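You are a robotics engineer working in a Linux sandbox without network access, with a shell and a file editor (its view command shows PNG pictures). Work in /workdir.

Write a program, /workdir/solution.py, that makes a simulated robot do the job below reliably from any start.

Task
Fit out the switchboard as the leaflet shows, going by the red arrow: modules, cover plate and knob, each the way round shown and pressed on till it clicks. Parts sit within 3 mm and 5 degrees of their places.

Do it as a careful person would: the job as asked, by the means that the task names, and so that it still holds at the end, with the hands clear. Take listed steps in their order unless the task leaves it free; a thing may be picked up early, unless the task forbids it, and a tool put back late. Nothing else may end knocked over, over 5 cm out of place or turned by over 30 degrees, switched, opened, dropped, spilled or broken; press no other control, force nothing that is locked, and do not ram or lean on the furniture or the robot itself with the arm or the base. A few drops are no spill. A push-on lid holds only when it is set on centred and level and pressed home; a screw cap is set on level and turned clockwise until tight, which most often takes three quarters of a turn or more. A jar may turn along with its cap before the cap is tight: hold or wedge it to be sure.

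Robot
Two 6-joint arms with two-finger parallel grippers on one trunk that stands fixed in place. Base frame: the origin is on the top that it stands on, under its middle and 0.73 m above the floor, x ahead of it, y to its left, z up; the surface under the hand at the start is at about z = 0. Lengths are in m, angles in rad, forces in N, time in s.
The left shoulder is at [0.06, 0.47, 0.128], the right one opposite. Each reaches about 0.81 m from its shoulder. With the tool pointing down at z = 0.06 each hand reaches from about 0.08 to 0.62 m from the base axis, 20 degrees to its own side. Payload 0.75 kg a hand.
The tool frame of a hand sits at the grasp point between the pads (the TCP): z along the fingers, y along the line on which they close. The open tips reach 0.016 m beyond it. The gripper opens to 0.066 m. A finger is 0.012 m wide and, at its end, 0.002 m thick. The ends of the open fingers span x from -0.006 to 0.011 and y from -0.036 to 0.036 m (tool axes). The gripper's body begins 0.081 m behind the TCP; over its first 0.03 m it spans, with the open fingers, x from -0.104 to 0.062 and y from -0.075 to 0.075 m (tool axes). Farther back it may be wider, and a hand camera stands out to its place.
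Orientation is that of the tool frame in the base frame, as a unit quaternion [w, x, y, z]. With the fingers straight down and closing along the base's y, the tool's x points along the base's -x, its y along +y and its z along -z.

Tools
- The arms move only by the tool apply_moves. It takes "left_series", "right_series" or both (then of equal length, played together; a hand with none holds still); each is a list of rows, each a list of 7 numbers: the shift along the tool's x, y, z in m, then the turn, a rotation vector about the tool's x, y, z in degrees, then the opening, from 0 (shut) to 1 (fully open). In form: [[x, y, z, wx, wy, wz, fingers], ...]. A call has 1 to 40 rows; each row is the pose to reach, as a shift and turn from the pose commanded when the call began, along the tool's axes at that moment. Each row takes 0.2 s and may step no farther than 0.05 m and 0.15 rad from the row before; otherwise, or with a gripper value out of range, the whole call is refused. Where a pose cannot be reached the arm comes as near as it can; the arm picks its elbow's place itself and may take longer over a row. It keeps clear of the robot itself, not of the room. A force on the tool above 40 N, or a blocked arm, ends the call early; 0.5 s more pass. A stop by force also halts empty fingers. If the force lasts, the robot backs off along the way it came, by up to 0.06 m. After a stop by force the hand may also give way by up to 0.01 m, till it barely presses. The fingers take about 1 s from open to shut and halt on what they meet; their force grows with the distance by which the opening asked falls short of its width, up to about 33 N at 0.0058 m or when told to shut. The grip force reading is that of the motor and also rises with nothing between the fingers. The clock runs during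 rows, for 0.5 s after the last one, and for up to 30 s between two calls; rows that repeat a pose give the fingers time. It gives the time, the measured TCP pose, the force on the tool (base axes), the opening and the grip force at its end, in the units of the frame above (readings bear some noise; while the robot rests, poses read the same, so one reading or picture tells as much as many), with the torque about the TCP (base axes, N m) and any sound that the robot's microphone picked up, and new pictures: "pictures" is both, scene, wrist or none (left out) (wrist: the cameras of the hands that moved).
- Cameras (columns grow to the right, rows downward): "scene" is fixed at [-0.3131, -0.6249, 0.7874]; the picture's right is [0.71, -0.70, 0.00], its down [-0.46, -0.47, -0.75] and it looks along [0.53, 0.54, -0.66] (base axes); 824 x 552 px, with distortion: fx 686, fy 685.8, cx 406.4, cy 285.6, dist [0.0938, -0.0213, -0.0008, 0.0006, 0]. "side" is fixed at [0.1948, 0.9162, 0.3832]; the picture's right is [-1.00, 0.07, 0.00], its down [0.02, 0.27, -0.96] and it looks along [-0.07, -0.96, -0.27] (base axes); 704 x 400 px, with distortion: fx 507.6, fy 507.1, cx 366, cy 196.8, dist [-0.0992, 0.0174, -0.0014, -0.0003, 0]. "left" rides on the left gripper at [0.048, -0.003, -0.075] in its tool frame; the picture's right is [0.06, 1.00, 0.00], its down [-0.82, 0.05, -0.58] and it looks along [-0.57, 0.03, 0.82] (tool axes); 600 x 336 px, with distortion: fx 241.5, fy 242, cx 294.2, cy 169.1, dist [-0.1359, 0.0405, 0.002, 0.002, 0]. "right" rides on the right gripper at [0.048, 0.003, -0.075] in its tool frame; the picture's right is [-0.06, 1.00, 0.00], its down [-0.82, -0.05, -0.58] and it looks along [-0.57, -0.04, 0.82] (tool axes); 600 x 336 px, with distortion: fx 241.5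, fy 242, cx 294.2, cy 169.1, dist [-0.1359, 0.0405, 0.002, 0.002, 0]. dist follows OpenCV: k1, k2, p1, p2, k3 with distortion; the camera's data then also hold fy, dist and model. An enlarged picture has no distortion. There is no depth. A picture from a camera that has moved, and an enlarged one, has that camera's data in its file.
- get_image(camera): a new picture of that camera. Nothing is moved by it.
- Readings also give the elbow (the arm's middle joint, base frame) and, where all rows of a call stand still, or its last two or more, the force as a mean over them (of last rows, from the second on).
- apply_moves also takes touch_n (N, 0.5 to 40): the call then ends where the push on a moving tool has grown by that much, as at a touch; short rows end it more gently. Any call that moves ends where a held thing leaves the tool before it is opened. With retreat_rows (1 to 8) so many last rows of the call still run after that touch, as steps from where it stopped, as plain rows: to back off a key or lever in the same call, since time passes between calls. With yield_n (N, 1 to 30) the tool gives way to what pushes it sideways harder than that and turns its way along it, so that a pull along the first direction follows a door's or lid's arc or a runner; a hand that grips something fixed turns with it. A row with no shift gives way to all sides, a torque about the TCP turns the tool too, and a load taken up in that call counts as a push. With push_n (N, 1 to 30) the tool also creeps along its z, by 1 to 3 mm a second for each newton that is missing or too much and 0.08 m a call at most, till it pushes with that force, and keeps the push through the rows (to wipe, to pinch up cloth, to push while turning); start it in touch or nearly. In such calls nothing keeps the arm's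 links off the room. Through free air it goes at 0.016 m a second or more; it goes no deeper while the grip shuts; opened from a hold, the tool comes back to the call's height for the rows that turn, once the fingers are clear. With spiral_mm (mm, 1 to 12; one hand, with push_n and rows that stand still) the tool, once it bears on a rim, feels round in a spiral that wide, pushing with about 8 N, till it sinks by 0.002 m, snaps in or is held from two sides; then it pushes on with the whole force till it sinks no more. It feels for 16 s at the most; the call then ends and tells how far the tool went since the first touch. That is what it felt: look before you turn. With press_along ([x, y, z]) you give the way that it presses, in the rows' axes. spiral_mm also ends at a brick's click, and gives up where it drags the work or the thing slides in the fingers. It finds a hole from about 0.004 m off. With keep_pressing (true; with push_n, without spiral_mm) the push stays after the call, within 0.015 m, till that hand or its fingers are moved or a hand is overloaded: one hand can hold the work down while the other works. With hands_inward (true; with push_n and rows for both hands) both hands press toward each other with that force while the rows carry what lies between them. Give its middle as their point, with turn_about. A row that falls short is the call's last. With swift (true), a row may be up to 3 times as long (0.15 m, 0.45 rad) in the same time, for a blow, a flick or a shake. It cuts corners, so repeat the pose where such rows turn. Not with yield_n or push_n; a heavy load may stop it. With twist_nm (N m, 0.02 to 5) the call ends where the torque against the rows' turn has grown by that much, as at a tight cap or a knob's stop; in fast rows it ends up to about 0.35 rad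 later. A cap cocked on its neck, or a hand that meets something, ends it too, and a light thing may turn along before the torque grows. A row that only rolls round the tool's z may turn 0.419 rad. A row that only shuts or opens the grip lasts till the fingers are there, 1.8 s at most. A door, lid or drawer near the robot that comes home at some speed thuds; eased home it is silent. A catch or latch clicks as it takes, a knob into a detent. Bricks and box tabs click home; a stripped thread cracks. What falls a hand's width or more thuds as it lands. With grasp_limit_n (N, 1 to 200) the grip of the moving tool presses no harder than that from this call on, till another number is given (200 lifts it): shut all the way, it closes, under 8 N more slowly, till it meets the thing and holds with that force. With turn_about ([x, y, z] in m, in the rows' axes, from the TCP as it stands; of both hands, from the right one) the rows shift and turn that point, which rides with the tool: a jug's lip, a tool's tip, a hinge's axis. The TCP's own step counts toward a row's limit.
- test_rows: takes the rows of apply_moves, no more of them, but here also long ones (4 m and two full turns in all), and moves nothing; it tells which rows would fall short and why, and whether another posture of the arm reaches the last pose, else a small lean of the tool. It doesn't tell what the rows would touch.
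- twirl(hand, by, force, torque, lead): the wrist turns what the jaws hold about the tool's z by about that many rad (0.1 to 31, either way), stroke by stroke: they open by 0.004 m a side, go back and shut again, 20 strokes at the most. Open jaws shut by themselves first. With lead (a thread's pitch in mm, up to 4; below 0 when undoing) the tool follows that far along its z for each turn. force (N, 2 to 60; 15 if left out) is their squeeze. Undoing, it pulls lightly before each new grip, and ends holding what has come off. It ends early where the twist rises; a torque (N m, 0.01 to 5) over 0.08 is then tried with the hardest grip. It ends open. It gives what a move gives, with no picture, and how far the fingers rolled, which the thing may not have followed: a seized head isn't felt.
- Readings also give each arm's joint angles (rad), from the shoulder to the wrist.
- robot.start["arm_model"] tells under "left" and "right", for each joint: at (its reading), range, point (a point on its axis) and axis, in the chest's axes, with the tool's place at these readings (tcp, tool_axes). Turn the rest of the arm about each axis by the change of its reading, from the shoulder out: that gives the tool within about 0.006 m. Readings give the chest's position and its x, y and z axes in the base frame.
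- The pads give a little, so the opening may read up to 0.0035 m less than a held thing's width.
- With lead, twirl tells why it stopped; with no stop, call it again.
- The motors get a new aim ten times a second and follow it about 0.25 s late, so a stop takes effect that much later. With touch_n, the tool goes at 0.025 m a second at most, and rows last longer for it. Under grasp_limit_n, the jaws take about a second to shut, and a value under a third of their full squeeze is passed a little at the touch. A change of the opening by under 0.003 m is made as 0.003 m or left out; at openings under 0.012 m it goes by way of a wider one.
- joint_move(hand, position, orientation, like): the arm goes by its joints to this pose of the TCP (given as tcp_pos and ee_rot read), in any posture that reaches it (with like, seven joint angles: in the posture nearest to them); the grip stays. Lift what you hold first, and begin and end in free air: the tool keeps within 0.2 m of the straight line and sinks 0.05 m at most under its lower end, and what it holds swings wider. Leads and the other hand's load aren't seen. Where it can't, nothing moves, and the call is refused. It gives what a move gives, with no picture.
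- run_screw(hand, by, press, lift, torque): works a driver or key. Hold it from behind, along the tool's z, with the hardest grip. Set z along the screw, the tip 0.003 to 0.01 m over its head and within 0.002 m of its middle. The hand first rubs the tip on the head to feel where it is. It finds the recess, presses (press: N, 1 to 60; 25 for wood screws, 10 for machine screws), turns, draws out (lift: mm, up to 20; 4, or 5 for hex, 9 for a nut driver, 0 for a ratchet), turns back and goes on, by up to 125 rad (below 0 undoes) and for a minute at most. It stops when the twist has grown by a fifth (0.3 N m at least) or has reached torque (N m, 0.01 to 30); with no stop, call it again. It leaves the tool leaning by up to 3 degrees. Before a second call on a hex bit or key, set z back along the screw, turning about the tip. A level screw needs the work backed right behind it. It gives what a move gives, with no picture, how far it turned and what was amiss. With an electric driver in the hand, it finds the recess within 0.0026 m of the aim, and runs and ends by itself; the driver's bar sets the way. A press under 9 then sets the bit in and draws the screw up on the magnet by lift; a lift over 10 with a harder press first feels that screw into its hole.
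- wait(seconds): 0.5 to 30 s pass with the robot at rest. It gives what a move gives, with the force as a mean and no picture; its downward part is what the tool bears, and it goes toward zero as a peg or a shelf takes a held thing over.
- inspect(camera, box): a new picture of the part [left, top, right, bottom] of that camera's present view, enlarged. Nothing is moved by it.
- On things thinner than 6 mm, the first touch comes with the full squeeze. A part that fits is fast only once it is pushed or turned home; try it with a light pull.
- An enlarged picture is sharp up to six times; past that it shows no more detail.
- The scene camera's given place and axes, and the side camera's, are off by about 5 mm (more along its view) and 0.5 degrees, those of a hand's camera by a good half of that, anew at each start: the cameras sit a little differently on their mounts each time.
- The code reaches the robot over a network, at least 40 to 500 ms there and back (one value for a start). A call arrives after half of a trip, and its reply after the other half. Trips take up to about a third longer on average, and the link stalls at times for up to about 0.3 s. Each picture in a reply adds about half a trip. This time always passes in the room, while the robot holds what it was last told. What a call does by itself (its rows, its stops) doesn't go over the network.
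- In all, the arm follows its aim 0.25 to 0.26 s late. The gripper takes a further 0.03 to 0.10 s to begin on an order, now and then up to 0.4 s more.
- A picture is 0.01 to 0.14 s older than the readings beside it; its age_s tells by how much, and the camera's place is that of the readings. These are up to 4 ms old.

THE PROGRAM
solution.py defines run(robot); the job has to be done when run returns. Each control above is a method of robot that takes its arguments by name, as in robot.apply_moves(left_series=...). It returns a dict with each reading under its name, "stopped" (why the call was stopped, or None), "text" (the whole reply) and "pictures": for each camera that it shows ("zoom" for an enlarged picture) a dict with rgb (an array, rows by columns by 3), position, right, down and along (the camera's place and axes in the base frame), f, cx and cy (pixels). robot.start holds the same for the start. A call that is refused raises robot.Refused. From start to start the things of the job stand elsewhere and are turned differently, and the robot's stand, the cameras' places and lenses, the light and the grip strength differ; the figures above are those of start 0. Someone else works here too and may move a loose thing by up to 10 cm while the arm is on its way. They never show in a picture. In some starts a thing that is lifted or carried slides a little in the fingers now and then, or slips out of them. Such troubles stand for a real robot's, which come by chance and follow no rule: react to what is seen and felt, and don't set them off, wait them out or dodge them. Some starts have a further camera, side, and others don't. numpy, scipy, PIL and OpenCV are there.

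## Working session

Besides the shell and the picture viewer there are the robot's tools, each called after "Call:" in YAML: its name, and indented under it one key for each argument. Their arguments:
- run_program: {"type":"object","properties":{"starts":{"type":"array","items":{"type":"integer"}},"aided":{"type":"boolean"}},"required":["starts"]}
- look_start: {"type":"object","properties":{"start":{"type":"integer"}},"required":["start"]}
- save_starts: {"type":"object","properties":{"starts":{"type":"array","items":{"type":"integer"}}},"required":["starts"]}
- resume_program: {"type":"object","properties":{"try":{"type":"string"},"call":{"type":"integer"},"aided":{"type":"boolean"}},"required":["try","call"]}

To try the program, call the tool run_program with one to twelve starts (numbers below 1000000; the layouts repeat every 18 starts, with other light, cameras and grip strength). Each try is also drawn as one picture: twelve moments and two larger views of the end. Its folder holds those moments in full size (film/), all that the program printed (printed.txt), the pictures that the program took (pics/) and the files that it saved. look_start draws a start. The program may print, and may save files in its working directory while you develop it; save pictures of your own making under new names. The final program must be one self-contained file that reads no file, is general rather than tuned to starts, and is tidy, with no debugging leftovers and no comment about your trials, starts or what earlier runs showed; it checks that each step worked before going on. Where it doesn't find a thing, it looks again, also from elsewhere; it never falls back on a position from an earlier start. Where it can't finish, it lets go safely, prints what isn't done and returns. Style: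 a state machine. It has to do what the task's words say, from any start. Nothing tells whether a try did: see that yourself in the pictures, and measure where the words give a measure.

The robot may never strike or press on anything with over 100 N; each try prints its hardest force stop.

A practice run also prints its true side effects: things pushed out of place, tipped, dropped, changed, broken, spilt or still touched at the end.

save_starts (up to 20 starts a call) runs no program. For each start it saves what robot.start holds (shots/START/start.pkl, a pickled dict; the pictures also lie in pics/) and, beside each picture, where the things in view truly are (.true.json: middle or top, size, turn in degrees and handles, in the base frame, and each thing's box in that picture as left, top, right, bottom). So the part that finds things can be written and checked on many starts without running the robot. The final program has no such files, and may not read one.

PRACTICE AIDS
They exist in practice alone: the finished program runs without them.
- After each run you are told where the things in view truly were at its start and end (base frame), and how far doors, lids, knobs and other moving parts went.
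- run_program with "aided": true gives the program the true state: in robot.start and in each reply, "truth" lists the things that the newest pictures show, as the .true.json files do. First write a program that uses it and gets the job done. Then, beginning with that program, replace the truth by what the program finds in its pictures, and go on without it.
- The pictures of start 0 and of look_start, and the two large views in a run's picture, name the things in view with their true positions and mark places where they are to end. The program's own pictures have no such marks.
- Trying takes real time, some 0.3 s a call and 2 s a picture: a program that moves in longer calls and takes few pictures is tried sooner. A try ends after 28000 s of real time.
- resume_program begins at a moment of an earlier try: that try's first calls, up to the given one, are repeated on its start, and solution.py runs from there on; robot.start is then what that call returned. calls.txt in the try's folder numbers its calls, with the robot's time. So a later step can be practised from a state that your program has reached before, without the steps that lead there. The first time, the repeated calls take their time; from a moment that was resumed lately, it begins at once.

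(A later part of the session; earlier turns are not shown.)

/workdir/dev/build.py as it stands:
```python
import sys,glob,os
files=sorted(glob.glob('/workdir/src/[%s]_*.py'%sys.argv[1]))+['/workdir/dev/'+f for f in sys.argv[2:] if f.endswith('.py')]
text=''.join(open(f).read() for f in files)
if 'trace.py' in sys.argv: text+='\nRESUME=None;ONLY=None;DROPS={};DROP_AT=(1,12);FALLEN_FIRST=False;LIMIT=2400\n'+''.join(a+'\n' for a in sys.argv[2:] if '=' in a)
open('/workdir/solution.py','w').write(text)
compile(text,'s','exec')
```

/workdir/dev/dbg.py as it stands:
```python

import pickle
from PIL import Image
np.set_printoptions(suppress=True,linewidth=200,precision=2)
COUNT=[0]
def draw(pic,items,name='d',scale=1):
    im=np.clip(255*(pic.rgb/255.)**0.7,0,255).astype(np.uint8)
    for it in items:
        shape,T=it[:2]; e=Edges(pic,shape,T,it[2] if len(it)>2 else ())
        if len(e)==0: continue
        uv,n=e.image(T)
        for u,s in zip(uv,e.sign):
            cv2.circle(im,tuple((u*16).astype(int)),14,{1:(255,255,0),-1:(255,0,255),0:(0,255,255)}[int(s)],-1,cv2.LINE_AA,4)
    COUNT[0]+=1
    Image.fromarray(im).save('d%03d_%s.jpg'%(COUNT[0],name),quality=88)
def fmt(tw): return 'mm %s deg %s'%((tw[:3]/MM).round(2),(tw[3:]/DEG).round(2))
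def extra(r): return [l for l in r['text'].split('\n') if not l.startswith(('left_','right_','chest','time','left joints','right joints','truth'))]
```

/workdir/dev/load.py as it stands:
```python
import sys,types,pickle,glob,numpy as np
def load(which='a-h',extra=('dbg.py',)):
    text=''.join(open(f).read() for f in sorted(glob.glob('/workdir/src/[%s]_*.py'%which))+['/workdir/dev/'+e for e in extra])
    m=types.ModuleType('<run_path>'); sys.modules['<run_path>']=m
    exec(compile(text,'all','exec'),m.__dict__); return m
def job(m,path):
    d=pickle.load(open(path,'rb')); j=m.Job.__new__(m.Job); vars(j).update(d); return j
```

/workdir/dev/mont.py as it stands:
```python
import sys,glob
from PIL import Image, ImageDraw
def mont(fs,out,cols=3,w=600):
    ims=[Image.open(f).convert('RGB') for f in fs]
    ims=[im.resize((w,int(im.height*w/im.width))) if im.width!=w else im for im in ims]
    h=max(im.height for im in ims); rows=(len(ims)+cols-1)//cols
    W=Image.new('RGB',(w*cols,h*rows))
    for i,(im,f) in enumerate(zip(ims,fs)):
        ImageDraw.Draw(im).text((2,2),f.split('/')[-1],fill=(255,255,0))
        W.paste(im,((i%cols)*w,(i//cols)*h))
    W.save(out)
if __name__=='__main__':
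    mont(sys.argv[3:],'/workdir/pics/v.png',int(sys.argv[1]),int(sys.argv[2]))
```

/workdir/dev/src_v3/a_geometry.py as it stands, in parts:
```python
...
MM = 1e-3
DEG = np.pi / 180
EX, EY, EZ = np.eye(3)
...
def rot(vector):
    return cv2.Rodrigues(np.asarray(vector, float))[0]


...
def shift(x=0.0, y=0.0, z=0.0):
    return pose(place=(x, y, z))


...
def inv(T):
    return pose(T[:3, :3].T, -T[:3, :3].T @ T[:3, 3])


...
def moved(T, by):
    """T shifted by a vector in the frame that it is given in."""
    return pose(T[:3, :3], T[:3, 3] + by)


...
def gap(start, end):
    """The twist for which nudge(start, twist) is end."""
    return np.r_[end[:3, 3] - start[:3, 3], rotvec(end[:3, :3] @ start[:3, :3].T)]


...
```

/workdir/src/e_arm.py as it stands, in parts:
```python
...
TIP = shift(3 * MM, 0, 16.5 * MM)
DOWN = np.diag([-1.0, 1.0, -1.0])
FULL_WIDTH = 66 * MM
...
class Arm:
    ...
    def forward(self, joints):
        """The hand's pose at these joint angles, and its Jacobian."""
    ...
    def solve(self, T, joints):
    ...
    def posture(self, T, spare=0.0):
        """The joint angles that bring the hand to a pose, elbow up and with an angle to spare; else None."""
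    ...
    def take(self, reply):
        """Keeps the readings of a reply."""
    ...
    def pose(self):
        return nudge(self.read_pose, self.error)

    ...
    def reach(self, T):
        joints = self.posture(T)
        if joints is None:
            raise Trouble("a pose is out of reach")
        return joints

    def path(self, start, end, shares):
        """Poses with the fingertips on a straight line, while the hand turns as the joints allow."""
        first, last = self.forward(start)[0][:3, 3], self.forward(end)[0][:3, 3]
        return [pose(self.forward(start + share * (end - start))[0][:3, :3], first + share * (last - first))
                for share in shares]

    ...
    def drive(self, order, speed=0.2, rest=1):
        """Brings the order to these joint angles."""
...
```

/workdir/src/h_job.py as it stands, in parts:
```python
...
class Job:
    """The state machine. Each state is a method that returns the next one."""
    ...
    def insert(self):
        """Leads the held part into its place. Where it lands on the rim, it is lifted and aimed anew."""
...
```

Call:
run_program:
  starts: [33,19,40,61,82,99]
  aided: true

```text
start 33: the program ran to its end; ended at 1478 s after 1296 calls; force stops 1, the hardest at 40 N; side effects: none; picture: runs/029_start33/film.png
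truly, at the start (base frame, m): switchboard base middle [0.184, 0.005, 0.032], turned -90.0 degrees; white switch module middle [0.334, 0.084, 0.015], turned 144.0 degrees; white switch module middle [0.314, 0.245, 0.021], turned -90.0 degrees; white switch module middle [0.229, 0.185, 0.021], turned -90.0 degrees; white switch module middle [0.229, 0.245, 0.021], turned -90.0 degrees; red indicator module middle [0.314, 0.305, 0.021], turned -90.0 degrees; grey blank module middle [0.229, 0.305, 0.019], turned -90.0 degrees; white socket module middle [0.139, 0.26, 0.019], turned -90.0 degrees; black charger module middle [0.109, -0.18, 0.019], turned -90.0 degrees; cream regulator module middle [0.139, 0.18, 0.025], turned -90.0 degrees; gold cover plate middle [0.264, -0.245, 0.021], turned -90.0 degrees; black regulator knob middle [0.048, -0.328, 0.008], turned 65.0 degrees; switchboard leaflet middle [0.487, 0.027, 0.133], turned -90.0 degrees
truly, at the end (base frame, m): switchboard base middle [0.175, 0.005, 0.032], turned -90.0 degrees; white switch module middle [0.212, -0.007, 0.059], turned -90.0 degrees; white switch module middle [0.212, 0.016, 0.059], turned -91.0 degrees; white switch module middle [0.212, 0.061, 0.059], turned -90.0 degrees; white switch module middle [0.212, 0.039, 0.059], turned -91.0 degrees; red indicator module middle [0.138, 0.061, 0.059], turned -89.0 degrees; grey blank module middle [0.138, -0.052, 0.057], turned -90.0 degrees; white socket module middle [0.138, 0.027, 0.057], turned -90.0 degrees; black charger module middle [0.138, -0.018, 0.057], turned -89.0 degrees; cream regulator module middle [0.212, -0.041, 0.063], turned -90.0 degrees; gold cover plate middle [0.175, 0.005, 0.065], turned -90.0 degrees; black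 regulator knob middle [0.212, -0.041, 0.08], turned -90.0 degrees
real 1338 s left 0 {'heard': 11, 'snap': 11} ['plate:test drop', 'knob:stopped in row 1 (right hand): the', 'knob:test drop']

start 19: the program ran to its end; ended at 2468 s after 1445 calls; force stops 0; side effects: none; picture: runs/029_start19/film.png
truly, at the start (base frame, m): switchboard base middle [0.185, 0.004, 0.032], turned -89.0 degrees; white switch module middle [0.337, 0.11, 0.015], turned 167.0 degrees; white switch module middle [0.312, 0.246, 0.021], turned -89.0 degrees; white switch module middle [0.228, 0.184, 0.021], turned -89.0 degrees; white switch module middle [0.227, 0.244, 0.021], turned -89.0 degrees; red indicator module middle [0.311, 0.306, 0.021], turned -89.0 degrees; grey blank module middle [0.226, 0.304, 0.019], turned -89.0 degrees; white socket module middle [0.137, 0.258, 0.019], turned -89.0 degrees; black charger module middle [0.112, -0.182, 0.019], turned -89.0 degrees; cream regulator module middle [0.138, 0.178, 0.025], turned -89.0 degrees; gold cover plate middle [0.268, -0.245, 0.021], turned -89.0 degrees; black regulator knob middle [0.148, -0.326, 0.012], turned -7.0 degrees; switchboard leaflet middle [0.481, 0.0, 0.133], turned -90.0 degrees
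truly, at the end (base frame, m): switchboard base middle [0.185, 0.003, 0.032], turned -89.0 degrees; white switch module middle [0.222, -0.007, 0.059], turned -89.0 degrees; white switch module middle [0.222, 0.015, 0.059], turned -89.0 degrees; white switch module middle [0.221, 0.06, 0.059], turned -89.0 degrees; white switch module middle [0.222, 0.038, 0.059], turned -89.0 degrees; red indicator module middle [0.147, 0.059, 0.059], turned -90.0 degrees; grey blank module middle [0.149, -0.054, 0.057], turned -89.0 degrees; white socket module middle [0.148, 0.026, 0.057], turned -89.0 degrees; black charger module middle [0.148, -0.02, 0.057], turned -89.0 degrees; cream regulator module middle [0.223, -0.041, 0.063], turned -89.0 degrees; gold cover plate middle [0.185, 0.003, 0.065], turned 91.0 degrees; black regulator knob middle [0.223, -0.041, 0.08], turned -89.0 degrees
real 2019 s left 0 {'heard': 11, 'snap': 11} ['plate:test drop', 'plate:the base is not where it was', 'plate:the base is not where it was', 'plate:the base is not where it was', 'plate:the base is not to be seen', 'plate:the base is not where it was']

start 40: the program ran to its end; ended at 1352 s after 1015 calls; force stops 0; side effects: none; picture: runs/029_start40/film.png
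truly, at the start (base frame, m): switchboard base middle [0.184, 0.005, 0.032], turned -90.0 degrees; white switch module middle [0.348, 0.168, 0.016], turned -175.0 degrees; white switch module middle [0.314, 0.245, 0.021], turned -90.0 degrees; white switch module middle [0.229, 0.185, 0.021], turned -90.0 degrees; white switch module middle [0.229, 0.245, 0.021], turned -90.0 degrees; red indicator module middle [0.314, 0.305, 0.021], turned -90.0 degrees; grey blank module middle [0.229, 0.305, 0.019], turned -90.0 degrees; white socket module middle [0.139, 0.26, 0.019], turned -90.0 degrees; black charger module middle [0.109, -0.18, 0.019], turned -90.0 degrees; cream regulator module middle [0.139, 0.18, 0.025], turned -90.0 degrees; gold cover plate middle [0.264, -0.245, 0.021], turned -90.0 degrees; black regulator knob middle [0.081, -0.328, 0.012], turned -54.0 degrees
truly, at the end (base frame, m): switchboard base middle [0.184, 0.005, 0.032], turned -90.0 degrees; white switch module middle [0.221, -0.006, 0.059], turned -90.0 degrees; white switch module middle [0.221, 0.016, 0.059], turned -90.0 degrees; white switch module middle [0.221, 0.062, 0.059], turned -91.0 degrees; white switch module middle [0.221, 0.039, 0.059], turned -91.0 degrees; red indicator module middle [0.147, 0.062, 0.059], turned -90.0 degrees; grey blank module middle [0.147, -0.051, 0.057], turned -89.0 degrees; white socket module middle [0.147, 0.028, 0.057], turned -89.0 degrees; black charger module middle [0.147, -0.017, 0.057], turned -90.0 degrees; cream regulator module middle [0.221, -0.04, 0.063], turned -90.0 degrees; gold cover plate middle [0.184, 0.005, 0.065], turned -90.0 degrees; black regulator knob middle [0.221, -0.04, 0.08], turned -91.0 degrees
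real 1155 s left 0 {'heard': 11, 'snap': 11} ['regulator:test drop', 'indicator:test drop']

start 61: the program ran to its end; ended at 1277 s after 871 calls; force stops 0; side effects: none; picture: runs/029_start61/film.png
truly, at the start (base frame, m): switchboard base middle [0.184, 0.005, 0.032], turned -90.0 degrees; white switch module middle [0.332, 0.097, 0.015], turned 140.0 degrees; white switch module middle [0.314, 0.245, 0.021], turned -90.0 degrees; white switch module middle [0.229, 0.185, 0.021], turned -90.0 degrees; white switch module middle [0.229, 0.245, 0.021], turned -90.0 degrees; red indicator module middle [0.314, 0.305, 0.021], turned -90.0 degrees; grey blank module middle [0.229, 0.305, 0.019], turned -90.0 degrees; white socket module middle [0.139, 0.26, 0.019], turned -90.0 degrees; black charger module middle [0.109, -0.18, 0.019], turned -90.0 degrees; cream regulator module middle [0.139, 0.18, 0.025], turned -90.0 degrees; gold cover plate middle [0.264, -0.245, 0.021], turned -90.0 degrees; black regulator knob middle [0.109, -0.265, 0.012], turned -90.0 degrees
truly, at the end (base frame, m): switchboard base middle [0.184, 0.005, 0.032], turned -90.0 degrees; white switch module middle [0.221, -0.006, 0.059], turned -90.0 degrees; white switch module middle [0.221, 0.016, 0.059], turned -90.0 degrees; white switch module middle [0.221, 0.061, 0.059], turned -90.0 degrees; white switch module middle [0.221, 0.039, 0.059], turned -91.0 degrees; red indicator module middle [0.147, 0.061, 0.059], turned -89.0 degrees; grey blank module middle [0.147, -0.052, 0.057], turned -90.0 degrees; white socket module middle [0.147, 0.028, 0.057], turned -90.0 degrees; black charger module middle [0.147, -0.018, 0.057], turned -90.0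 degrees; cream regulator module middle [0.221, -0.04, 0.063], turned -90.0 degrees; gold cover plate middle [0.184, 0.005, 0.065], turned -90.0 degrees; black regulator knob middle [0.221, -0.04, 0.08], turned -90.0 degrees
real 1104 s left 0 {'heard': 11, 'snap': 11} []

start 82: the program ran to its end; ended at 1138 s after 761 calls; force stops 0; side effects: none; picture: runs/029_start82/film.png
truly, at the start (base frame, m): switchboard base middle [0.184, 0.005, 0.032], turned -90.0 degrees; white switch module middle [0.336, 0.162, 0.015], turned -99.0 degrees; white switch module middle [0.314, 0.245, 0.021], turned -90.0 degrees; white switch module middle [0.229, 0.185, 0.021], turned -90.0 degrees; white switch module middle [0.229, 0.245, 0.021], turned -90.0 degrees; red indicator module middle [0.314, 0.305, 0.021], turned -90.0 degrees; grey blank module middle [0.229, 0.305, 0.019], turned -90.0 degrees; white socket module middle [0.139, 0.26, 0.019], turned -90.0 degrees; black charger module middle [0.109, -0.18, 0.019], turned -90.0 degrees; cream regulator module middle [0.139, 0.18, 0.025], turned -90.0 degrees; gold cover plate middle [0.264, -0.245, 0.021], turned -90.0 degrees; black regulator knob middle [0.109, -0.265, 0.012], turned -90.0 degrees
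truly, at the end (base frame, m): switchboard base middle [0.184, 0.005, 0.032], turned -90.0 degrees; white switch module middle [0.221, -0.006, 0.059], turned -90.0 degrees; white switch module middle [0.221, 0.016, 0.059], turned -91.0 degrees; white switch module middle [0.221, 0.061, 0.059], turned -91.0 degrees; white switch module middle [0.221, 0.039, 0.059], turned -91.0 degrees; red indicator module middle [0.147, 0.061, 0.059], turned -91.0 degrees; grey blank module middle [0.147, -0.052, 0.057], turned -91.0 degrees; white socket module middle [0.147, 0.028, 0.057], turned -91.0 degrees; black charger module middle [0.147, -0.018, 0.057], turned -91.0 degrees; cream regulator module middle [0.221, -0.04, 0.063], turned -91.0 degrees; gold cover plate middle [0.184, 0.005, 0.065], turned -90.0 degrees; black regulator knob middle [0.221, -0.04, 0.08], turned -90.0 degrees
real 913 s left 0 {'heard': 11, 'snap': 11} ['switch:test drop']

start 99: the program crashed; ended at 1318 s after 949 calls; force stops 0; side effects: none; picture: runs/029_start99/film.png
truly, at the start (base frame, m): switchboard base middle [0.184, 0.005, 0.032], turned -90.0 degrees; white switch module middle [0.341, 0.196, 0.016], turned 140.0 degrees; white switch module middle [0.314, 0.245, 0.021], turned -90.0 degrees; white switch module middle [0.229, 0.185, 0.021], turned -90.0 degrees; white switch module middle [0.229, 0.245, 0.021], turned -90.0 degrees; red indicator module middle [0.314, 0.305, 0.021], turned -90.0 degrees; grey blank module middle [0.229, 0.305, 0.019], turned -90.0 degrees; white socket module middle [0.139, 0.26, 0.019], turned -90.0 degrees; black charger module middle [0.109, -0.18, 0.019], turned -90.0 degrees; cream regulator module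 middle [0.139, 0.18, 0.025], turned -90.0 degrees; gold cover plate middle [0.264, -0.245, 0.021], turned -90.0 degrees; black regulator knob middle [0.008, -0.239, 0.008], turned 46.0 degrees; switchboard leaflet middle [0.481, 0.0, 0.133], turned -90.0 degrees
truly, at the end (base frame, m): switchboard base middle [0.184, 0.005, 0.032], turned -90.0 degrees; white switch module middle [0.221, -0.007, 0.059], turned -89.0 degrees; white switch module middle [0.221, 0.016, 0.059], turned -90.0 degrees; white switch module middle [0.221, 0.061, 0.059], turned -90.0 degrees; white switch module middle [0.221, 0.039, 0.059], turned -89.0 degrees; red indicator module middle [0.147, 0.061, 0.059], turned -90.0 degrees; grey blank module middle [0.147, -0.052, 0.057], turned -90.0 degrees; white socket module middle [0.147, 0.027, 0.057], turned -89.0 degrees; black charger module middle [0.147, -0.018, 0.057], turned -90.0 degrees; cream regulator module middle [0.221, -0.04, 0.063], turned -90.0 degrees; gold cover plate middle [0.184, 0.005, 0.065], turned -90.0 degrees; black regulator knob middle [0.221, -0.04, 0.08], turned -92.0 degrees; green parts tray middle [0.214, 0.0, 0.008], turned -90.0 degrees; switchboard leaflet middle [0.481, 0.0, 0.133], turned -90.0 degrees
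Traceback (most recent call last):
  File "solution.py", line 2019, in run
    state = state()
  File "solution.py", line 1822, in secure
    self.hover(step)
    ~~~~~~~~~~^^^^^^
  File "solution.py", line 1526, in hover
    if not self.planner(self.arm).within_reach(self.hand_on(seat), np.pi, 0):
           ~~~~~~~~~~~~^^^^^^^^^^
  File "solution.py", line 1314, in planner
    return Planner(arm, self.seats(), self.obstacles(self.part), self.floor - TRAY)
                        ~~~~~~~~~~^^
  File "solution.py", line 1292, in seats
    seat = self.base @ self.step.seat
                       ^^^^^^^^^
  File "solution.py", line 1289, in step
    return self.steps[0]
           ~~~~~~~~~~^^^
IndexError: list index out of range
```

```bash
cd /workdir; echo ---99; awk '/approach knob/{f=1} f' runs/029_start99/trace.txt | cut -c1-170 | tail -70; echo ---33; awk '/TROUBLE test drop/{f=1} f' runs/029_start33/trace.txt | grep -v "settle\|blocked" | cut -c1-190 | head -40;  grep -n -B14 -A14 "TROUBLE stopped" runs/029_start33/trace.txt | cut -c1-260
```

```text
---99
   search 144 drum [-28.0 -227.0 -2.0] p1 n3 0s 0.95 [-39.1 -226.2 9.0] y-4 t93 | 0.95 [-23.2 -227.3 10.0] y1 t87
grasp knob call 819 t 966
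   plan right 0.6s bench [359.9 -439.9 13.5] y30 t0 w26/40 z[-0.76 0.05 -0.64] x[0.6 -0.0 -0.8]
   settle [2.0 1.4 -1.5] [2.0 3.0 -1.0]
   see 145 drum q0.95 v1.00 [11.6 5.2 -1.7] [-13.4 -0.4 -1.6]
grasp knob call 823 t 970
   plan right 0.5s bench [360.5 -439.6 14.6] y30 t5 w26/34 z[-0.71 -0.09 -0.7] x[0.7 -0.2 -0.7]
   settle [-0.0 -0.5 -0.8] [2.0 5.0 -3.0]
   see 146 drum q0.94 v1.00 [-2.2 0.3 0.4] [-0.3 -0.1 -0.3]
   settle [-0.7 0.1 -0.8] [0.0 1.0 3.0]
   see 147 drum q0.96 v1.00 [-0.4 0.3 0.5] [0.0 0.1 -0.0]
   settle [-0.6 -0.1 0.3] [0.0 0.0 3.0]
   grip 0.0 25.6
   see 148 drum q0.79 v0.67 [0.1 0.1 0.1] [-0.0 0.0 0.4]
set_down knob call 833 t 979
   see 149 drum q0.98 v0.65 [-0.1 -0.0 0.2] [-0.2 -0.1 -0.0]
   settle [0.8 1.1 0.1] [5.0 -2.0 -1.0]
   grip 34.8 34.7
   ! ["right hand out of reach, approached as far as the arm can: row 4 (row 4: the arm would meet the robot's body; short by 0.007 m and 0.0 rad)"]
approach knob call 850 t 1008
   plan right 0.2s bench [359.9 -439.9 13.5] y0 t0 w26/40 z[0.0 -0.0 -1.0] x[-0.9 -0.5 -0.0]
   blocked by robot
   blocked by robot
   ! ["right hand out of reach, approached as far as the arm can: row 1 (row 1: the arm would meet the robot's body; short by 0.007 m and 0.017 rad)"]
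   search 150 knob [362.0 -440.0 -6.0] p1 n1 0s 0.98 [369.9 -426.7 8.8] y-11 t3
grasp knob call 858 t 1015
   plan right 0.4s seat w26/40 z[0.0 0.0 -1.0] x[-0.7 -0.7 0.0]
   settle [1.2 0.5 -0.9] [5.0 0.0 -2.0]
   see 151 knob q0.97 v1.00 [-2.8 -0.0 0.9] [-0.5 -0.1 -0.7]
   settle [0.8 0.1 -2.8] [6.0 2.0 -2.0]
   see 152 knob q0.97 v1.00 [-1.2 -0.0 0.2] [-0.1 0.1 -0.1]
   settle [-0.1 -0.1 -1.2] [6.0 1.0 -2.0]
   grip 0.0 26.0
   see 153 knob q0.95 v0.80 [-0.0 0.2 1.3] [-0.8 -2.9 0.2]
insert knob call 872 t 1026
   see 154 knob q0.94 v0.80 [0.1 -0.0 -0.1] [-0.1 -0.2 -0.1]
   see 155 base q0.72 v0.52 [6.8 -1.1 0.4] [1.3 0.8 0.4]
   descend 1.0 [-7.8 3.3 13.7] [0.4 0.2 1.0] F[1.0 1.0 2.0]
   see 156 knob q0.94 v0.80 [-0.0 0.0 0.1] [-0.0 0.1 -0.1]
   see 157 base q0.80 v0.49 [-0.0 1.1 -0.9] [-0.4 -1.8 -0.6]
   descend 0.6 [-3.7 0.9 1.6] [-0.1 -0.1 -0.9] F[0.0 0.0 2.0]
   descend 0.6 [-1.6 0.8 2.8] [0.1 -0.4 -0.2] F[1.0 0.0 2.0]
   descend 0.6 [-0.3 2.0 4.6] [-0.0 0.2 -0.1] F[0.0 0.0 3.0]
   descend 0 [-1.4 0.3 -1.2] [-0.0 -0.2 -0.0] F[0.0 -2.0 10.0]
   sink [-1.3 0.2 -1.7] [-0.0 -0.2 -0.0] F[-2.0 -5.0 14.0]
   ! ['heard: pop']
   see 158 knob q0.93 v0.80 [-0.1 0.0 0.0] [0.1 -0.2 -0.3]
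   descend 0.5 [-4.1 0.6 8.9] [0.0 0.3 0.0] F[-0.0 -1.0 2.0]
   see 159 knob q0.92 v0.80 [0.0 0.0 -0.0] [0.2 -0.0 -0.2]
   see 160 base q0.67 v0.47 [-0.4 0.1 -0.3] [0.0 0.3 0.0]
   descend 0.6 [-4.5 1.1 6.4] [0.1 0.6 0.1] F[0.0 1.0 4.0]
   descend 0.6 [-1.7 1.6 4.0] [0.1 -0.0 -0.1] F[-0.0 0.0 3.0]
   descend 0.6 [-0.6 0.3 5.2] [0.1 0.1 0.1] F[0.0 0.0 3.0]
   descend 0 [-1.9 0.1 -3.4] [-0.0 -0.2 -0.3] F[0.0 -1.0 3.0]
   sink [-1.6 0.4 -7.9] [-0.1 -0.6 -0.3] F[-2.0 -6.0 4.0]
   grip 33.8 34.0
press knob call 928 t 1106
   see 161 base q0.80 v0.77 [-0.8 0.1 -0.2] [-0.7 -0.2 0.1]
   off [0.2 0.4 1.6 -0.5 0.1 -2.0]
   grip 0.0 0.0
   descend 0.8 [4.2 10.2 -0.1]
   push 2 [3.3 7.8 -0.1] [3.0 6.0 9.0]
   push 7 [3.4 7.5 -0.4] [1.0 2.0 11.0]
   push 12 [3.4 7.1 -1.0] [1.0 3.0 13.0]
   ! ['heard: snap, snap']
   push 16 [3.0 7.3 -2.3] [-1.0 -2.0 20.0]
   push 0 [3.0 7.1 -2.0] [4.0 8.0 8.0]
   see 162 base q0.86 v0.76 [0.1 0.3 -0.2] [0.3 -0.1 -0.1]
   off [-0.1 0.1 -0.5 -0.7 0.2 -2.0]
secure  call 949 t 1129
---33
TROUBLE test drop ['insert:1752', 'travel:1364', 'go:778']
   truth [233.0 -117.0 50.0] y-90 t27
recover plate call 799 t 870
   grip 66.0 65.9
lose plate call 802 t 872
   see 170 base q0.79 v0.60 [-1.6 1.0 0.2] [0.3 0.0 0.4]
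   see 171 base q0.82 v0.57 [-0.2 0.1 -0.2] [-0.0 -0.0 -0.0]
   see 172 base q0.73 v0.64 [2.5 -2.0 0.1] [-0.6 -0.2 0.2]
   truth [233.0 -117.0 50.0] y-90 t27
   search 172 plate [244.0 -86.0 60.0] p4 n13 9s 
   search 172 plate [185.0 -48.0 60.0] p4 n13 10s 
   search 172 plate [305.0 -48.0 19.0] p4 n13 11s 
   search 176 plate [185.0 -168.0 19.0] p4 n13 12s 0.87 [233.7 -112.5 54.5] y-90 t27
approach plate call 821 t 930
   plan right 0.3s seat w26/40 z[-0.0 0.34 -0.94] x[-0.0 -0.9 -0.3]
grasp plate call 821 t 931
   plan right 12.3s seat w26/40 z[-0.0 0.34 -0.94] x[-0.0 -0.9 -0.3]
   see 177 plate q0.93 v0.47 [-2.2 4.4 0.3] [0.8 0.2 -1.0]
   see 178 plate q0.92 v0.44 [0.5 -0.7 -0.5] [0.1 -0.1 -0.2]
   grip 0.0 26.3
   see 179 plate q0.82 v0.34 [-0.0 -0.6 0.3] [-0.2 0.0 -0.1]
insert plate call 832 t 955
   see 180 plate q0.88 v0.34 [0.2 -0.4 0.2] [-0.1 -0.0 -0.2]
   see 181 base q0.73 v0.29 [-1.0 0.6 0.8] [0.4 0.3 -0.3]
   descend 1.0 [0.3 1.5 13.1] [0.1 0.4 0.1] F[-0.0 -3.0 -0.0]
   see 182 plate q0.88 v0.34 [0.1 -0.5 -0.0] [0.2 0.1 0.0]
   see 183 base q0.71 v0.25 [-0.1 0.8 2.0] [0.5 0.1 -0.1]
   descend 0.6 [0.9 0.1 5.5] [0.1 -0.2 -0.2] F[0.0 0.0 2.0]
   descend 0 [0.2 -0.6 -4.9] [0.1 0.1 -0.1] F[0.0 0.0 2.0]
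   see 184 plate q0.94 v0.24 [-0.2 -1.0 0.0] [0.4 -0.2 -0.0]
   grip 30.8 31.1
press plate call 855 t 987
   see 185 base q0.80 v0.53 [-1.0 -0.5 -2.9] [-0.2 -0.0 0.1]
   off [0.1 0.3 1.0 0.1 -0.1 -0.1]
   see 186 base q0.78 v0.43 [0.9 -0.5 0.8] [-0.1 -0.1 0.0]
   grip 0.0 0.0
   descend 0.8 [1.2 0.5 -0.0]
   push 2 [1.8 0.1 -0.0] [1.0 3.0 11.0]
   push 7 [1.8 0.1 -0.1] [-0.0 -1.0 13.0]
   push 12 [1.8 0.0 -0.2] [0.0 0.0 15.0]
592-   blocked by robot
593-   blocked by robot
594-   blocked by robot
595-   blocked by robot
596-   blocked by robot
597-   blocked by robot
598-   blocked by robot
599-   plan right 15.6s seat w26/40 z[0.02 -0.17 -0.98] x[0.1 -1.0 0.2]
600-   settle [0.1 -0.1 -0.6] [0.0 3.0 -2.0]
601-   see 189 knob q0.93 v1.00 [-0.0 0.4 1.3] [0.1 -0.7 -0.7]
602-   settle [-0.5 0.6 0.8] [-1.0 0.0 3.0]
603-   see 190 knob q0.92 v1.00 [0.3 0.2 0.0] [-0.1 -0.3 -0.2]
604-   settle [-0.0 1.7 1.2] [-1.0 -3.0 28.0]
605-   ! ['stopped in row 1 (right hand): the force on the tool passed its limit at 40 N (the readings are from after the stop); the commanded pose is now the 
606:TROUBLE stopped in row 1 (right hand): the force on the tool passed its limit at 40 N (the readings are from after the stop); the commanded pose is now the measured one ['grasp:1697', 'grip:823']
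607-   truth [51.0 -328.0 8.0] y65 t0
608-recover knob call 970 t 1043
609-   grip 66.0 65.5
610-approach knob call 973 t 1047
611-   plan right 0.1s seat w26/40 z[0.0 0.0 -1.0] x[0.6 -0.8 0.0]
612-   blocked by robot
613-   search 191 knob [48.0 -324.0 0.0] p1 n1 0s 0.90 [48.6 -327.5 14.9] y67 t1
614-grasp knob call 978 t 1050
615-   blocked by robot
616-   blocked by robot
617-   blocked by robot
618-   blocked by robot
619-   blocked by robot
620-   blocked by robot
```

```bash
cd /workdir; awk '/DROP plate/{f=1} f' runs/029_start19/trace.txt | grep -v "settle\|blocked" | cut -c1-190 | head -110
```

```text
   DROP plate [25.7 16.0 76.7] y-179 t1
TROUBLE test drop ['insert:1752', 'travel:1364', 'go:778']
   truth [199.0 -84.0 63.0] y-87 t37
recover plate call 788 t 993
   grip 66.0 66.1
press plate call 791 t 996
   see 126 base q0.52 v0.55 [-1.2 0.8 0.5] [0.3 0.0 0.2]
   off None
the plate is not in its seat
lose plate call 795 t 1003
   see 127 base q0.61 v0.56 [-0.2 -0.7 -0.2] [0.1 -0.0 0.2]
   see 128 base q0.61 v0.56 [-0.3 0.0 0.2] [-0.1 0.0 -0.0]
   see 129 base q0.60 v0.64 [2.4 -2.3 -0.3] [-0.6 -0.2 -0.0]
   truth [199.0 -84.0 63.0] y-87 t37
   search 129 plate [209.0 -16.0 58.0] p4 n13 5s 
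   search 129 plate [193.0 -52.0 58.0] p4 n13 5s 
   search 129 plate [191.0 68.0 58.0] p4 n13 5s 
   search 129 plate [313.0 -50.0 18.0] p4 n13 5s 
   search 129 plate [311.0 70.0 18.0] p4 n13 5s 
   search 129 plate [73.0 -53.0 18.0] p4 n13 5s 
   search 129 plate [194.0 -172.0 18.0] p4 n13 5s 
   search 129 plate [71.0 67.0 18.0] p4 n13 5s 
   search 129 plate [314.0 -170.0 18.0] p4 n13 5s 
   search 129 plate [190.0 188.0 18.0] p4 n13 5s 
   search 129 plate [74.0 -173.0 18.0] p4 n13 5s 
   search 129 plate [310.0 190.0 18.0] p4 n13 5s 
   search 129 plate [70.0 187.0 18.0] p4 n13 5s 
   see 130 base q0.55 v0.88 [-2.5 2.3 0.8] [0.8 0.2 0.1]
   search 131 plate [209.0 -16.0 15.0] p1 n1 0s 0.87 [206.3 -82.9 65.3] y93 t37 | 0.76 [208.0 -80.2 62.0] y93 t37
approach plate call 821 t 1118
   plan right 0.2s seat w26/40 z[-0.02 0.5 -0.87] x[0.0 -0.9 -0.5]
   see 132 base q0.35 v0.89 [-0.3 2.5 1.2] [0.4 0.3 -0.5]
TROUBLE the base is not where it was ['approach:1638', 'hand_view:1417', 'fix:1442']
   truth [199.0 -84.0 63.0] y-87 t37
recover plate call 826 t 1128
   grip 66.0 66.1
find_base plate call 829 t 1130
   search 133 base [160.0 80.0 3.0] p1 n1 1s 0.64 [197.5 8.0 58.8] y-89 t1
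   see 134 base q0.61 v0.99 [-5.4 -0.4 -0.3] [-0.0 -0.0 0.1]
   see 135 base q0.75 v0.98 [4.3 0.8 -0.3] [-0.3 -0.3 -0.1]
   see 136 base q0.63 v0.75 [-0.6 -0.2 -0.0] [-0.0 -0.4 -0.1]
   see 137 base q0.58 v0.99 [0.1 0.3 -0.4] [-0.3 0.0 0.1]
   see 138 base q0.55 v0.76 [0.2 0.1 0.1] [0.2 0.0 -0.2]
   search 139 knob [50.0 -360.0 3.0] p1 n1 0s 0.93 [154.1 -322.4 20.6] y-9 t1
   search 140 plate [290.0 -120.0 15.0] p1 n1 1s 0.88 [206.2 -82.7 65.3] y93 t37
approach plate call 901 t 1248
   plan right 0.4s seat w26/40 z[-0.02 0.5 -0.87] x[0.0 -0.9 -0.5]
   see 141 base q0.35 v0.89 [-0.5 2.3 1.3] [0.5 0.3 -0.4]
TROUBLE the base is not where it was ['approach:1638', 'hand_view:1417', 'fix:1442']
   truth [199.0 -84.0 63.0] y-87 t37
recover plate call 906 t 1260
   grip 66.0 66.1
find_base plate call 909 t 1263
   search 142 base [160.0 80.0 3.0] p1 n1 1s 0.66 [193.6 7.7 58.5] y-89 t0
   see 143 base q0.61 v0.99 [-1.7 -0.0 0.1] [-0.0 -0.0 -0.3]
   see 144 base q0.72 v0.98 [0.3 -0.0 -0.1] [-0.0 0.3 0.0]
   see 145 base q0.65 v0.76 [-0.3 0.1 0.0] [-0.0 -0.3 -0.1]
   see 146 base q0.58 v0.99 [-0.6 -0.2 -0.2] [-0.1 0.0 0.2]
   see 147 base q0.55 v0.74 [0.7 -0.1 0.2] [-0.0 -0.1 -0.2]
   search 148 plate [290.0 -120.0 15.0] p1 n1 1s 0.89 [206.4 -82.6 65.1] y93 t37
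   search 149 knob [50.0 -360.0 3.0] p1 n1 0s 0.93 [154.2 -322.4 20.5] y-9 t1
approach plate call 977 t 1371
   plan right 0.3s seat w26/40 z[-0.02 0.5 -0.87] x[0.0 -0.9 -0.5]
   see 150 base q0.36 v0.87 [-2.1 2.7 1.1] [0.3 0.2 -0.3]
TROUBLE the base is not where it was ['approach:1638', 'hand_view:1417', 'fix:1442']
   truth [199.0 -84.0 63.0] y-87 t37
recover plate call 982 t 1382
   grip 66.0 66.1
find_base plate call 985 t 1385
TROUBLE the base is not to be seen ['find_base:1570']
   truth [199.0 -84.0 63.0] y-87 t37
recover plate call 1092 t 1529
   grip 66.0 66.1
get_ready plate call 1095 t 1531
find_base plate call 1101 t 1540
   search 151 base [160.0 80.0 3.0] p1 n1 2s 0.64 [193.6 7.4 58.5] y-89 t0
   see 152 base q0.61 v0.99 [-1.4 0.4 -0.1] [-0.0 -0.0 -0.3]
   see 153 base q0.73 v0.98 [0.6 -0.2 0.1] [-0.1 0.1 0.3]
   see 154 base q0.66 v0.73 [-0.2 -0.0 -0.3] [-0.0 -0.1 -0.4]
   see 155 base q0.59 v0.99 [-1.3 0.3 0.2] [0.0 0.1 0.2]
   see 156 base q0.56 v0.76 [0.8 -0.2 0.3] [-0.0 -0.1 -0.2]
   search 157 knob [50.0 -360.0 3.0] p1 n1 1s 0.93 [154.3 -322.4 20.2] y-9 t1
   search 158 plate [290.0 -120.0 15.0] p1 n1 1s 0.89 [206.5 -82.6 64.8] y93 t37
approach plate call 1173 t 1660
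   plan right 0.4s seat w26/40 z[-0.02 0.5 -0.87] x[0.0 -0.9 -0.5]
   see 159 base q0.33 v0.89 [-1.5 2.8 1.3] [-0.1 -0.0 -0.4]
TROUBLE the base is not where it was ['approach:1638', 'hand_view:1417', 'fix:1442']
   truth [199.0 -84.0 63.0] y-87 t37
recover plate call 1178 t 1671
   grip 66.0 66.1
find_base plate call 1181 t 1674
   search 160 base [160.0 80.0 3.0] p1 n1 1s 0.69 [193.2 7.6 58.9] y-89 t0
   see 161 base q0.61 v0.99 [-1.1 0.1 -0.7] [0.0 -0.0 -0.3]
   see 162 base q0.74 v0.98 [0.4 -0.1 0.3] [-0.0 0.2 0.4]
   see 163 base q0.66 v0.74 [-0.3 -0.0 -0.1] [0.1 -0.2 -0.3]
   see 164 base q0.58 v0.99 [-0.8 0.5 -0.3] [0.1 0.1 0.3]
   see 165 base q0.57 v0.75 [0.7 -0.0 0.2] [0.1 -0.2 -0.2]
   search 166 plate [290.0 -120.0 15.0] p1 n1 0s 0.76 [208.2 -79.7 61.1] y93 t37
   search 167 knob [50.0 -360.0 3.0] p1 n1 1s 0.93 [154.1 -322.6 20.4] y-9 t1
approach plate call 1249 t 1779
   plan right 0.5s seat w26/40 z[-0.01 0.34 -0.94] x[-0.0 0.9 0.3]
   see 168 base q0.71 v0.68 [-0.8 -1.2 -0.1] [-0.4 0.5 0.1]
   search 169 plate [208.0 -77.0 -3.0] p1 n6 1s 0.92 [206.0 -83.7 64.8] y93 t38
grasp plate call 1254 t 1788
   plan right 2.0s seat w26/40 z[-0.03 0.6 -0.8] x[-0.0 0.8 0.6]
   see 170 plate q0.94 v0.39 [-2.2 8.7 0.6] [1.7 0.6 0.6]
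   see 171 plate q0.91 v0.40 [0.6 0.2 -0.5] [0.3 0.1 0.0]
   grip 0.0 26.1
   see 172 plate q0.84 v0.29 [-0.3 0.7 0.3] [0.6 0.1 -0.1]
insert plate call 1269 t 1804
```

```bash
cd /workdir; grep -l tray shots/*/pics/*.true.json | head -3; python3 - <<'E'
import json,glob
for f in sorted(glob.glob('/workdir/shots/*/pics/*.true.json')):
    d=json.load(open(f))
    for t in (d if isinstance(d,list) else d.get('things',d)):
        if 'tray' in t['name']: print(f[15:],t)
E
cat > dev/x4.py <<'E'

def run(robot):
    j=Job(robot); a=j.arm=j.arms[1]; a.opening=FULL_WIDTH
    home=pose(DOWN,(0.38,-0.47,0.15))
    def rep(name):
        print(name,'lag',((a.order-a.joints)*1000).round(1),(gap(a.forward(a.order)[0],a.pose)[:3]/MM).round(1),extra(a.reply))
    def visit():
        q=a.reach(home); a.drive(q+0.05); a.drive(q); rep('home')
    visit(); visit()
    for x in (0.40,0.36,0.33,0.30,0.28):
        T=pose(rot(EY*-45*DEG)@DOWN,(x,-0.44,0.04)); q=a.posture(T)
        print(x,q)
        if q is None: break
        a.drive(q,0.1); rep('in')
        if 'out of reach' in a.reply['text']: print(a.reply['text']); break
    visit(); visit()
    T=a.forward(a.order)[0]@inv(TIP)
    r=robot.joint_move(hand='right',position=T[:3,3].tolist(),orientation=np.roll(Rotation.from_matrix(T[:3,:3]).as_quat(),1).tolist())
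    a.take(r); rep('joint_move'); visit()
    for t in robot.get_image(camera='scene').get('truth',[]): 
        if 'tray' in t['name']: print(t)
E
python3 dev/build.py a-h dbg.py x4.py; cat > dev/t34.py <<'E'
import sys; sys.path.insert(0,'/workdir/dev')
from load import *
m=load(); globals().update({k:v for k,v in vars(m).items() if not k.startswith('__')})
j=job(m,'/workdir/runs/029_start99/job0850.pkl'); a=j.arm
print(a.joints,a.order,a.sag,a.pose)
E
python3 dev/t34.py
```

```text
[-0.26 -0.27  2.74  1.16  0.49  1.41] [-0.3  -0.36  2.74  1.    0.54  1.56] [-0.02 -0.05 -0.   -0.11  0.03  0.11] [[ 0.69  0.5   0.52  0.35]
 [ 0.4  -0.87  0.3  -0.45]
 [ 0.6  -0.   -0.8   0.02]
 [ 0.    0.    0.    1.  ]]
```

Call:
run_program:
  starts: [99]
  aided: true

```text
start 99: the program ran to its end; ended at 14 s after 12 calls; force stops 0; side effects: none; picture: runs/030_start99/film.png
truly, at the start (base frame, m): switchboard base middle [0.184, 0.005, 0.032], turned -90.0 degrees; white switch module middle [0.341, 0.196, 0.016], turned 140.0 degrees; white switch module middle [0.314, 0.245, 0.021], turned -90.0 degrees; white switch module middle [0.229, 0.185, 0.021], turned -90.0 degrees; white switch module middle [0.229, 0.245, 0.021], turned -90.0 degrees; red indicator module middle [0.314, 0.305, 0.021], turned -90.0 degrees; grey blank module middle [0.229, 0.305, 0.019], turned -90.0 degrees; white socket module middle [0.139, 0.26, 0.019], turned -90.0 degrees; black charger module middle [0.109, -0.18, 0.019], turned -90.0 degrees; cream regulator module middle [0.139, 0.18, 0.025], turned -90.0 degrees; gold cover plate middle [0.264, -0.245, 0.021], turned -90.0 degrees; black regulator knob middle [0.008, -0.239, 0.008], turned 46.0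 degrees; switchboard leaflet middle [0.481, 0.0, 0.133], turned -90.0 degrees
truly, at the end (base frame, m): switchboard base middle [0.184, 0.005, 0.032], turned -90.0 degrees; white switch module middle [0.341, 0.196, 0.016], turned 140.0 degrees; white switch module middle [0.314, 0.245, 0.021], turned -90.0 degrees; white switch module middle [0.229, 0.185, 0.021], turned -90.0 degrees; white switch module middle [0.229, 0.245, 0.021], turned -90.0 degrees; red indicator module middle [0.314, 0.305, 0.021], turned -90.0 degrees; grey blank module middle [0.229, 0.305, 0.019], turned -90.0 degrees; white socket module middle [0.139, 0.26, 0.019], turned -90.0 degrees; black charger module middle [0.109, -0.18, 0.019], turned -90.0 degrees; cream regulator module middle [0.139, 0.18, 0.025], turned -90.0 degrees; gold cover plate middle [0.264, -0.245, 0.021], turned -90.0 degrees; black regulator knob middle [0.008, -0.239, 0.008], turned 46.0 degrees; switchboard leaflet middle [0.481, 0.0, 0.133], turned -90.0 degrees
home lag [  0.  -10.8  -6.7  -2.1  -8.5  -1.5] [-3.5  0.4 -5.3] []
home lag [ -0.9 -12.3  -6.   -2.1  -3.7  -0.5] [-2.3  0.7 -5.6] []
0.4 None
home lag [ 3.1 -9.6 -8.3 -4.1 -4.1  0. ] [-3.1 -0.1 -5.4] []
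home lag [ -1.9  -7.5 -12.7  -2.   -3.7   2.6] [-4.3  1.  -6. ] []
joint_move lag [ -0.   -8.4 -11.4  -2.   -0.2   4.4] [-3.1  0.4 -5.9] []
home lag [ -1.9 -19.5 -16.2   2.   -4.3  -0.3] [ -5.3   0.2 -10.8] []
```

```bash
cd /workdir; cat > dev/x4.py <<'E'

def run(robot):
    j=Job(robot); a=j.arm=j.arms[1]; a.opening=FULL_WIDTH
    home=pose(DOWN,(0.38,-0.47,0.15))
    def rep(name):
        print(name,'lag',((a.order-a.joints)*1000).round(0),(gap(a.forward(a.order)[0],a.pose)[:3]/MM).round(1),[e[:260] for e in extra(a.reply)])
    def visit():
        q=a.reach(home); a.drive(q+0.05); a.drive(q); rep('home')
    visit()
    T=a.forward(np.array([-0.26,-0.27,2.74,1.16,0.49,1.41]))[0]
    for d in (0.04,0,-0.02,-0.04):
        q=a.solve(moved(T@shift(z=d),0.015*EZ),np.array([-0.26,-0.27,2.7,1.16,0.49,1.41])); print(q)
        a.drive(q,0.1); rep('in')
    visit(); visit()
    T=a.forward(a.order)[0]@inv(TIP)
    r=robot.joint_move(hand='right',position=T[:3,3].tolist(),orientation=np.roll(Rotation.from_matrix(T[:3,:3]).as_quat(),1).tolist())
    a.take(r); rep('joint_move'); a.order=a.joints; visit(); visit()
E
python3 dev/build.py a-h dbg.py x4.py; python3 dev/mont.py 1 1648 runs/030_start99/pics/000_scene.png
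```

```text
(no output)
```

Call:
run_program:
  starts: [99]
  aided: true

```text
start 99: the program ran to its end; ended at 30 s after 15 calls; force stops 0; side effects: none; picture: runs/031_start99/film.png
truly, at the start (base frame, m): switchboard base middle [0.184, 0.005, 0.032], turned -90.0 degrees; white switch module middle [0.341, 0.196, 0.016], turned 140.0 degrees; white switch module middle [0.314, 0.245, 0.021], turned -90.0 degrees; white switch module middle [0.229, 0.185, 0.021], turned -90.0 degrees; white switch module middle [0.229, 0.245, 0.021], turned -90.0 degrees; red indicator module middle [0.314, 0.305, 0.021], turned -90.0 degrees; grey blank module middle [0.229, 0.305, 0.019], turned -90.0 degrees; white socket module middle [0.139, 0.26, 0.019], turned -90.0 degrees; black charger module middle [0.109, -0.18, 0.019], turned -90.0 degrees; cream regulator module middle [0.139, 0.18, 0.025], turned -90.0 degrees; gold cover plate middle [0.264, -0.245, 0.021], turned -90.0 degrees; black regulator knob middle [0.008, -0.239, 0.008], turned 46.0 degrees; switchboard leaflet middle [0.481, 0.0, 0.133], turned -90.0 degrees
truly, at the end (base frame, m): switchboard base middle [0.184, 0.005, 0.032], turned -90.0 degrees; white switch module middle [0.341, 0.196, 0.016], turned 140.0 degrees; white switch module middle [0.314, 0.245, 0.021], turned -90.0 degrees; white switch module middle [0.229, 0.185, 0.021], turned -90.0 degrees; white switch module middle [0.229, 0.245, 0.021], turned -90.0 degrees; red indicator module middle [0.314, 0.305, 0.021], turned -90.0 degrees; grey blank module middle [0.229, 0.305, 0.019], turned -90.0 degrees; white socket module middle [0.139, 0.26, 0.019], turned -90.0 degrees; black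 charger module middle [0.109, -0.18, 0.019], turned -90.0 degrees; cream regulator module middle [0.139, 0.18, 0.025], turned -90.0 degrees; gold cover plate middle [0.264, -0.245, 0.021], turned -90.0 degrees; black regulator knob middle [0.008, -0.239, 0.008], turned 46.0 degrees; switchboard leaflet middle [0.481, 0.0, 0.133], turned -90.0 degrees
home lag [  2.  -7. -11.  -4.  -4.  -1.] [-3.9  0.2 -5.4] []
[-0.16 -0.13  2.71  1.41  0.41  1.22]
in lag [ 4.  1.  3. -2. -4.  4.] [ 1.5 -0.5  1.5] []
[-0.26 -0.33  2.72  1.02  0.53  1.57]
in lag [ -7. -11.   8. -10.  10.  10.] [ 3.8 -0.3  0.1] []
[-0.32 -0.43  2.71  0.89  0.62  1.68]
in lag [-5. -7.  6. -8.  3. 10.] [2.4 0.6 0.6] []
[-0.38 -0.52  2.7   0.8   0.72  1.74]
in lag [ -2.  -5.  -6. -10.   3.  15.] [-0.8  1.6 -2.1] []
home lag [ -2.  -4. -13.  -2.  -3.  -4.] [-4.2  1.1 -5.1] []
home lag [ -0. -11.  -7.  -4. -10.  -3.] [-4.1  1.  -5.4] []
joint_move lag [ -2. -10.  -6.  -0.  -3.  -4.] [-2.3  0.5 -5.1] []
home lag [  0. -13.  -6.   4.  -5.  -3.] [-2.6 -1.  -5.9] []
home lag [ -5. -12.   0.  -4. -14.  -6.] [-2.7  2.4 -3.7] []
```

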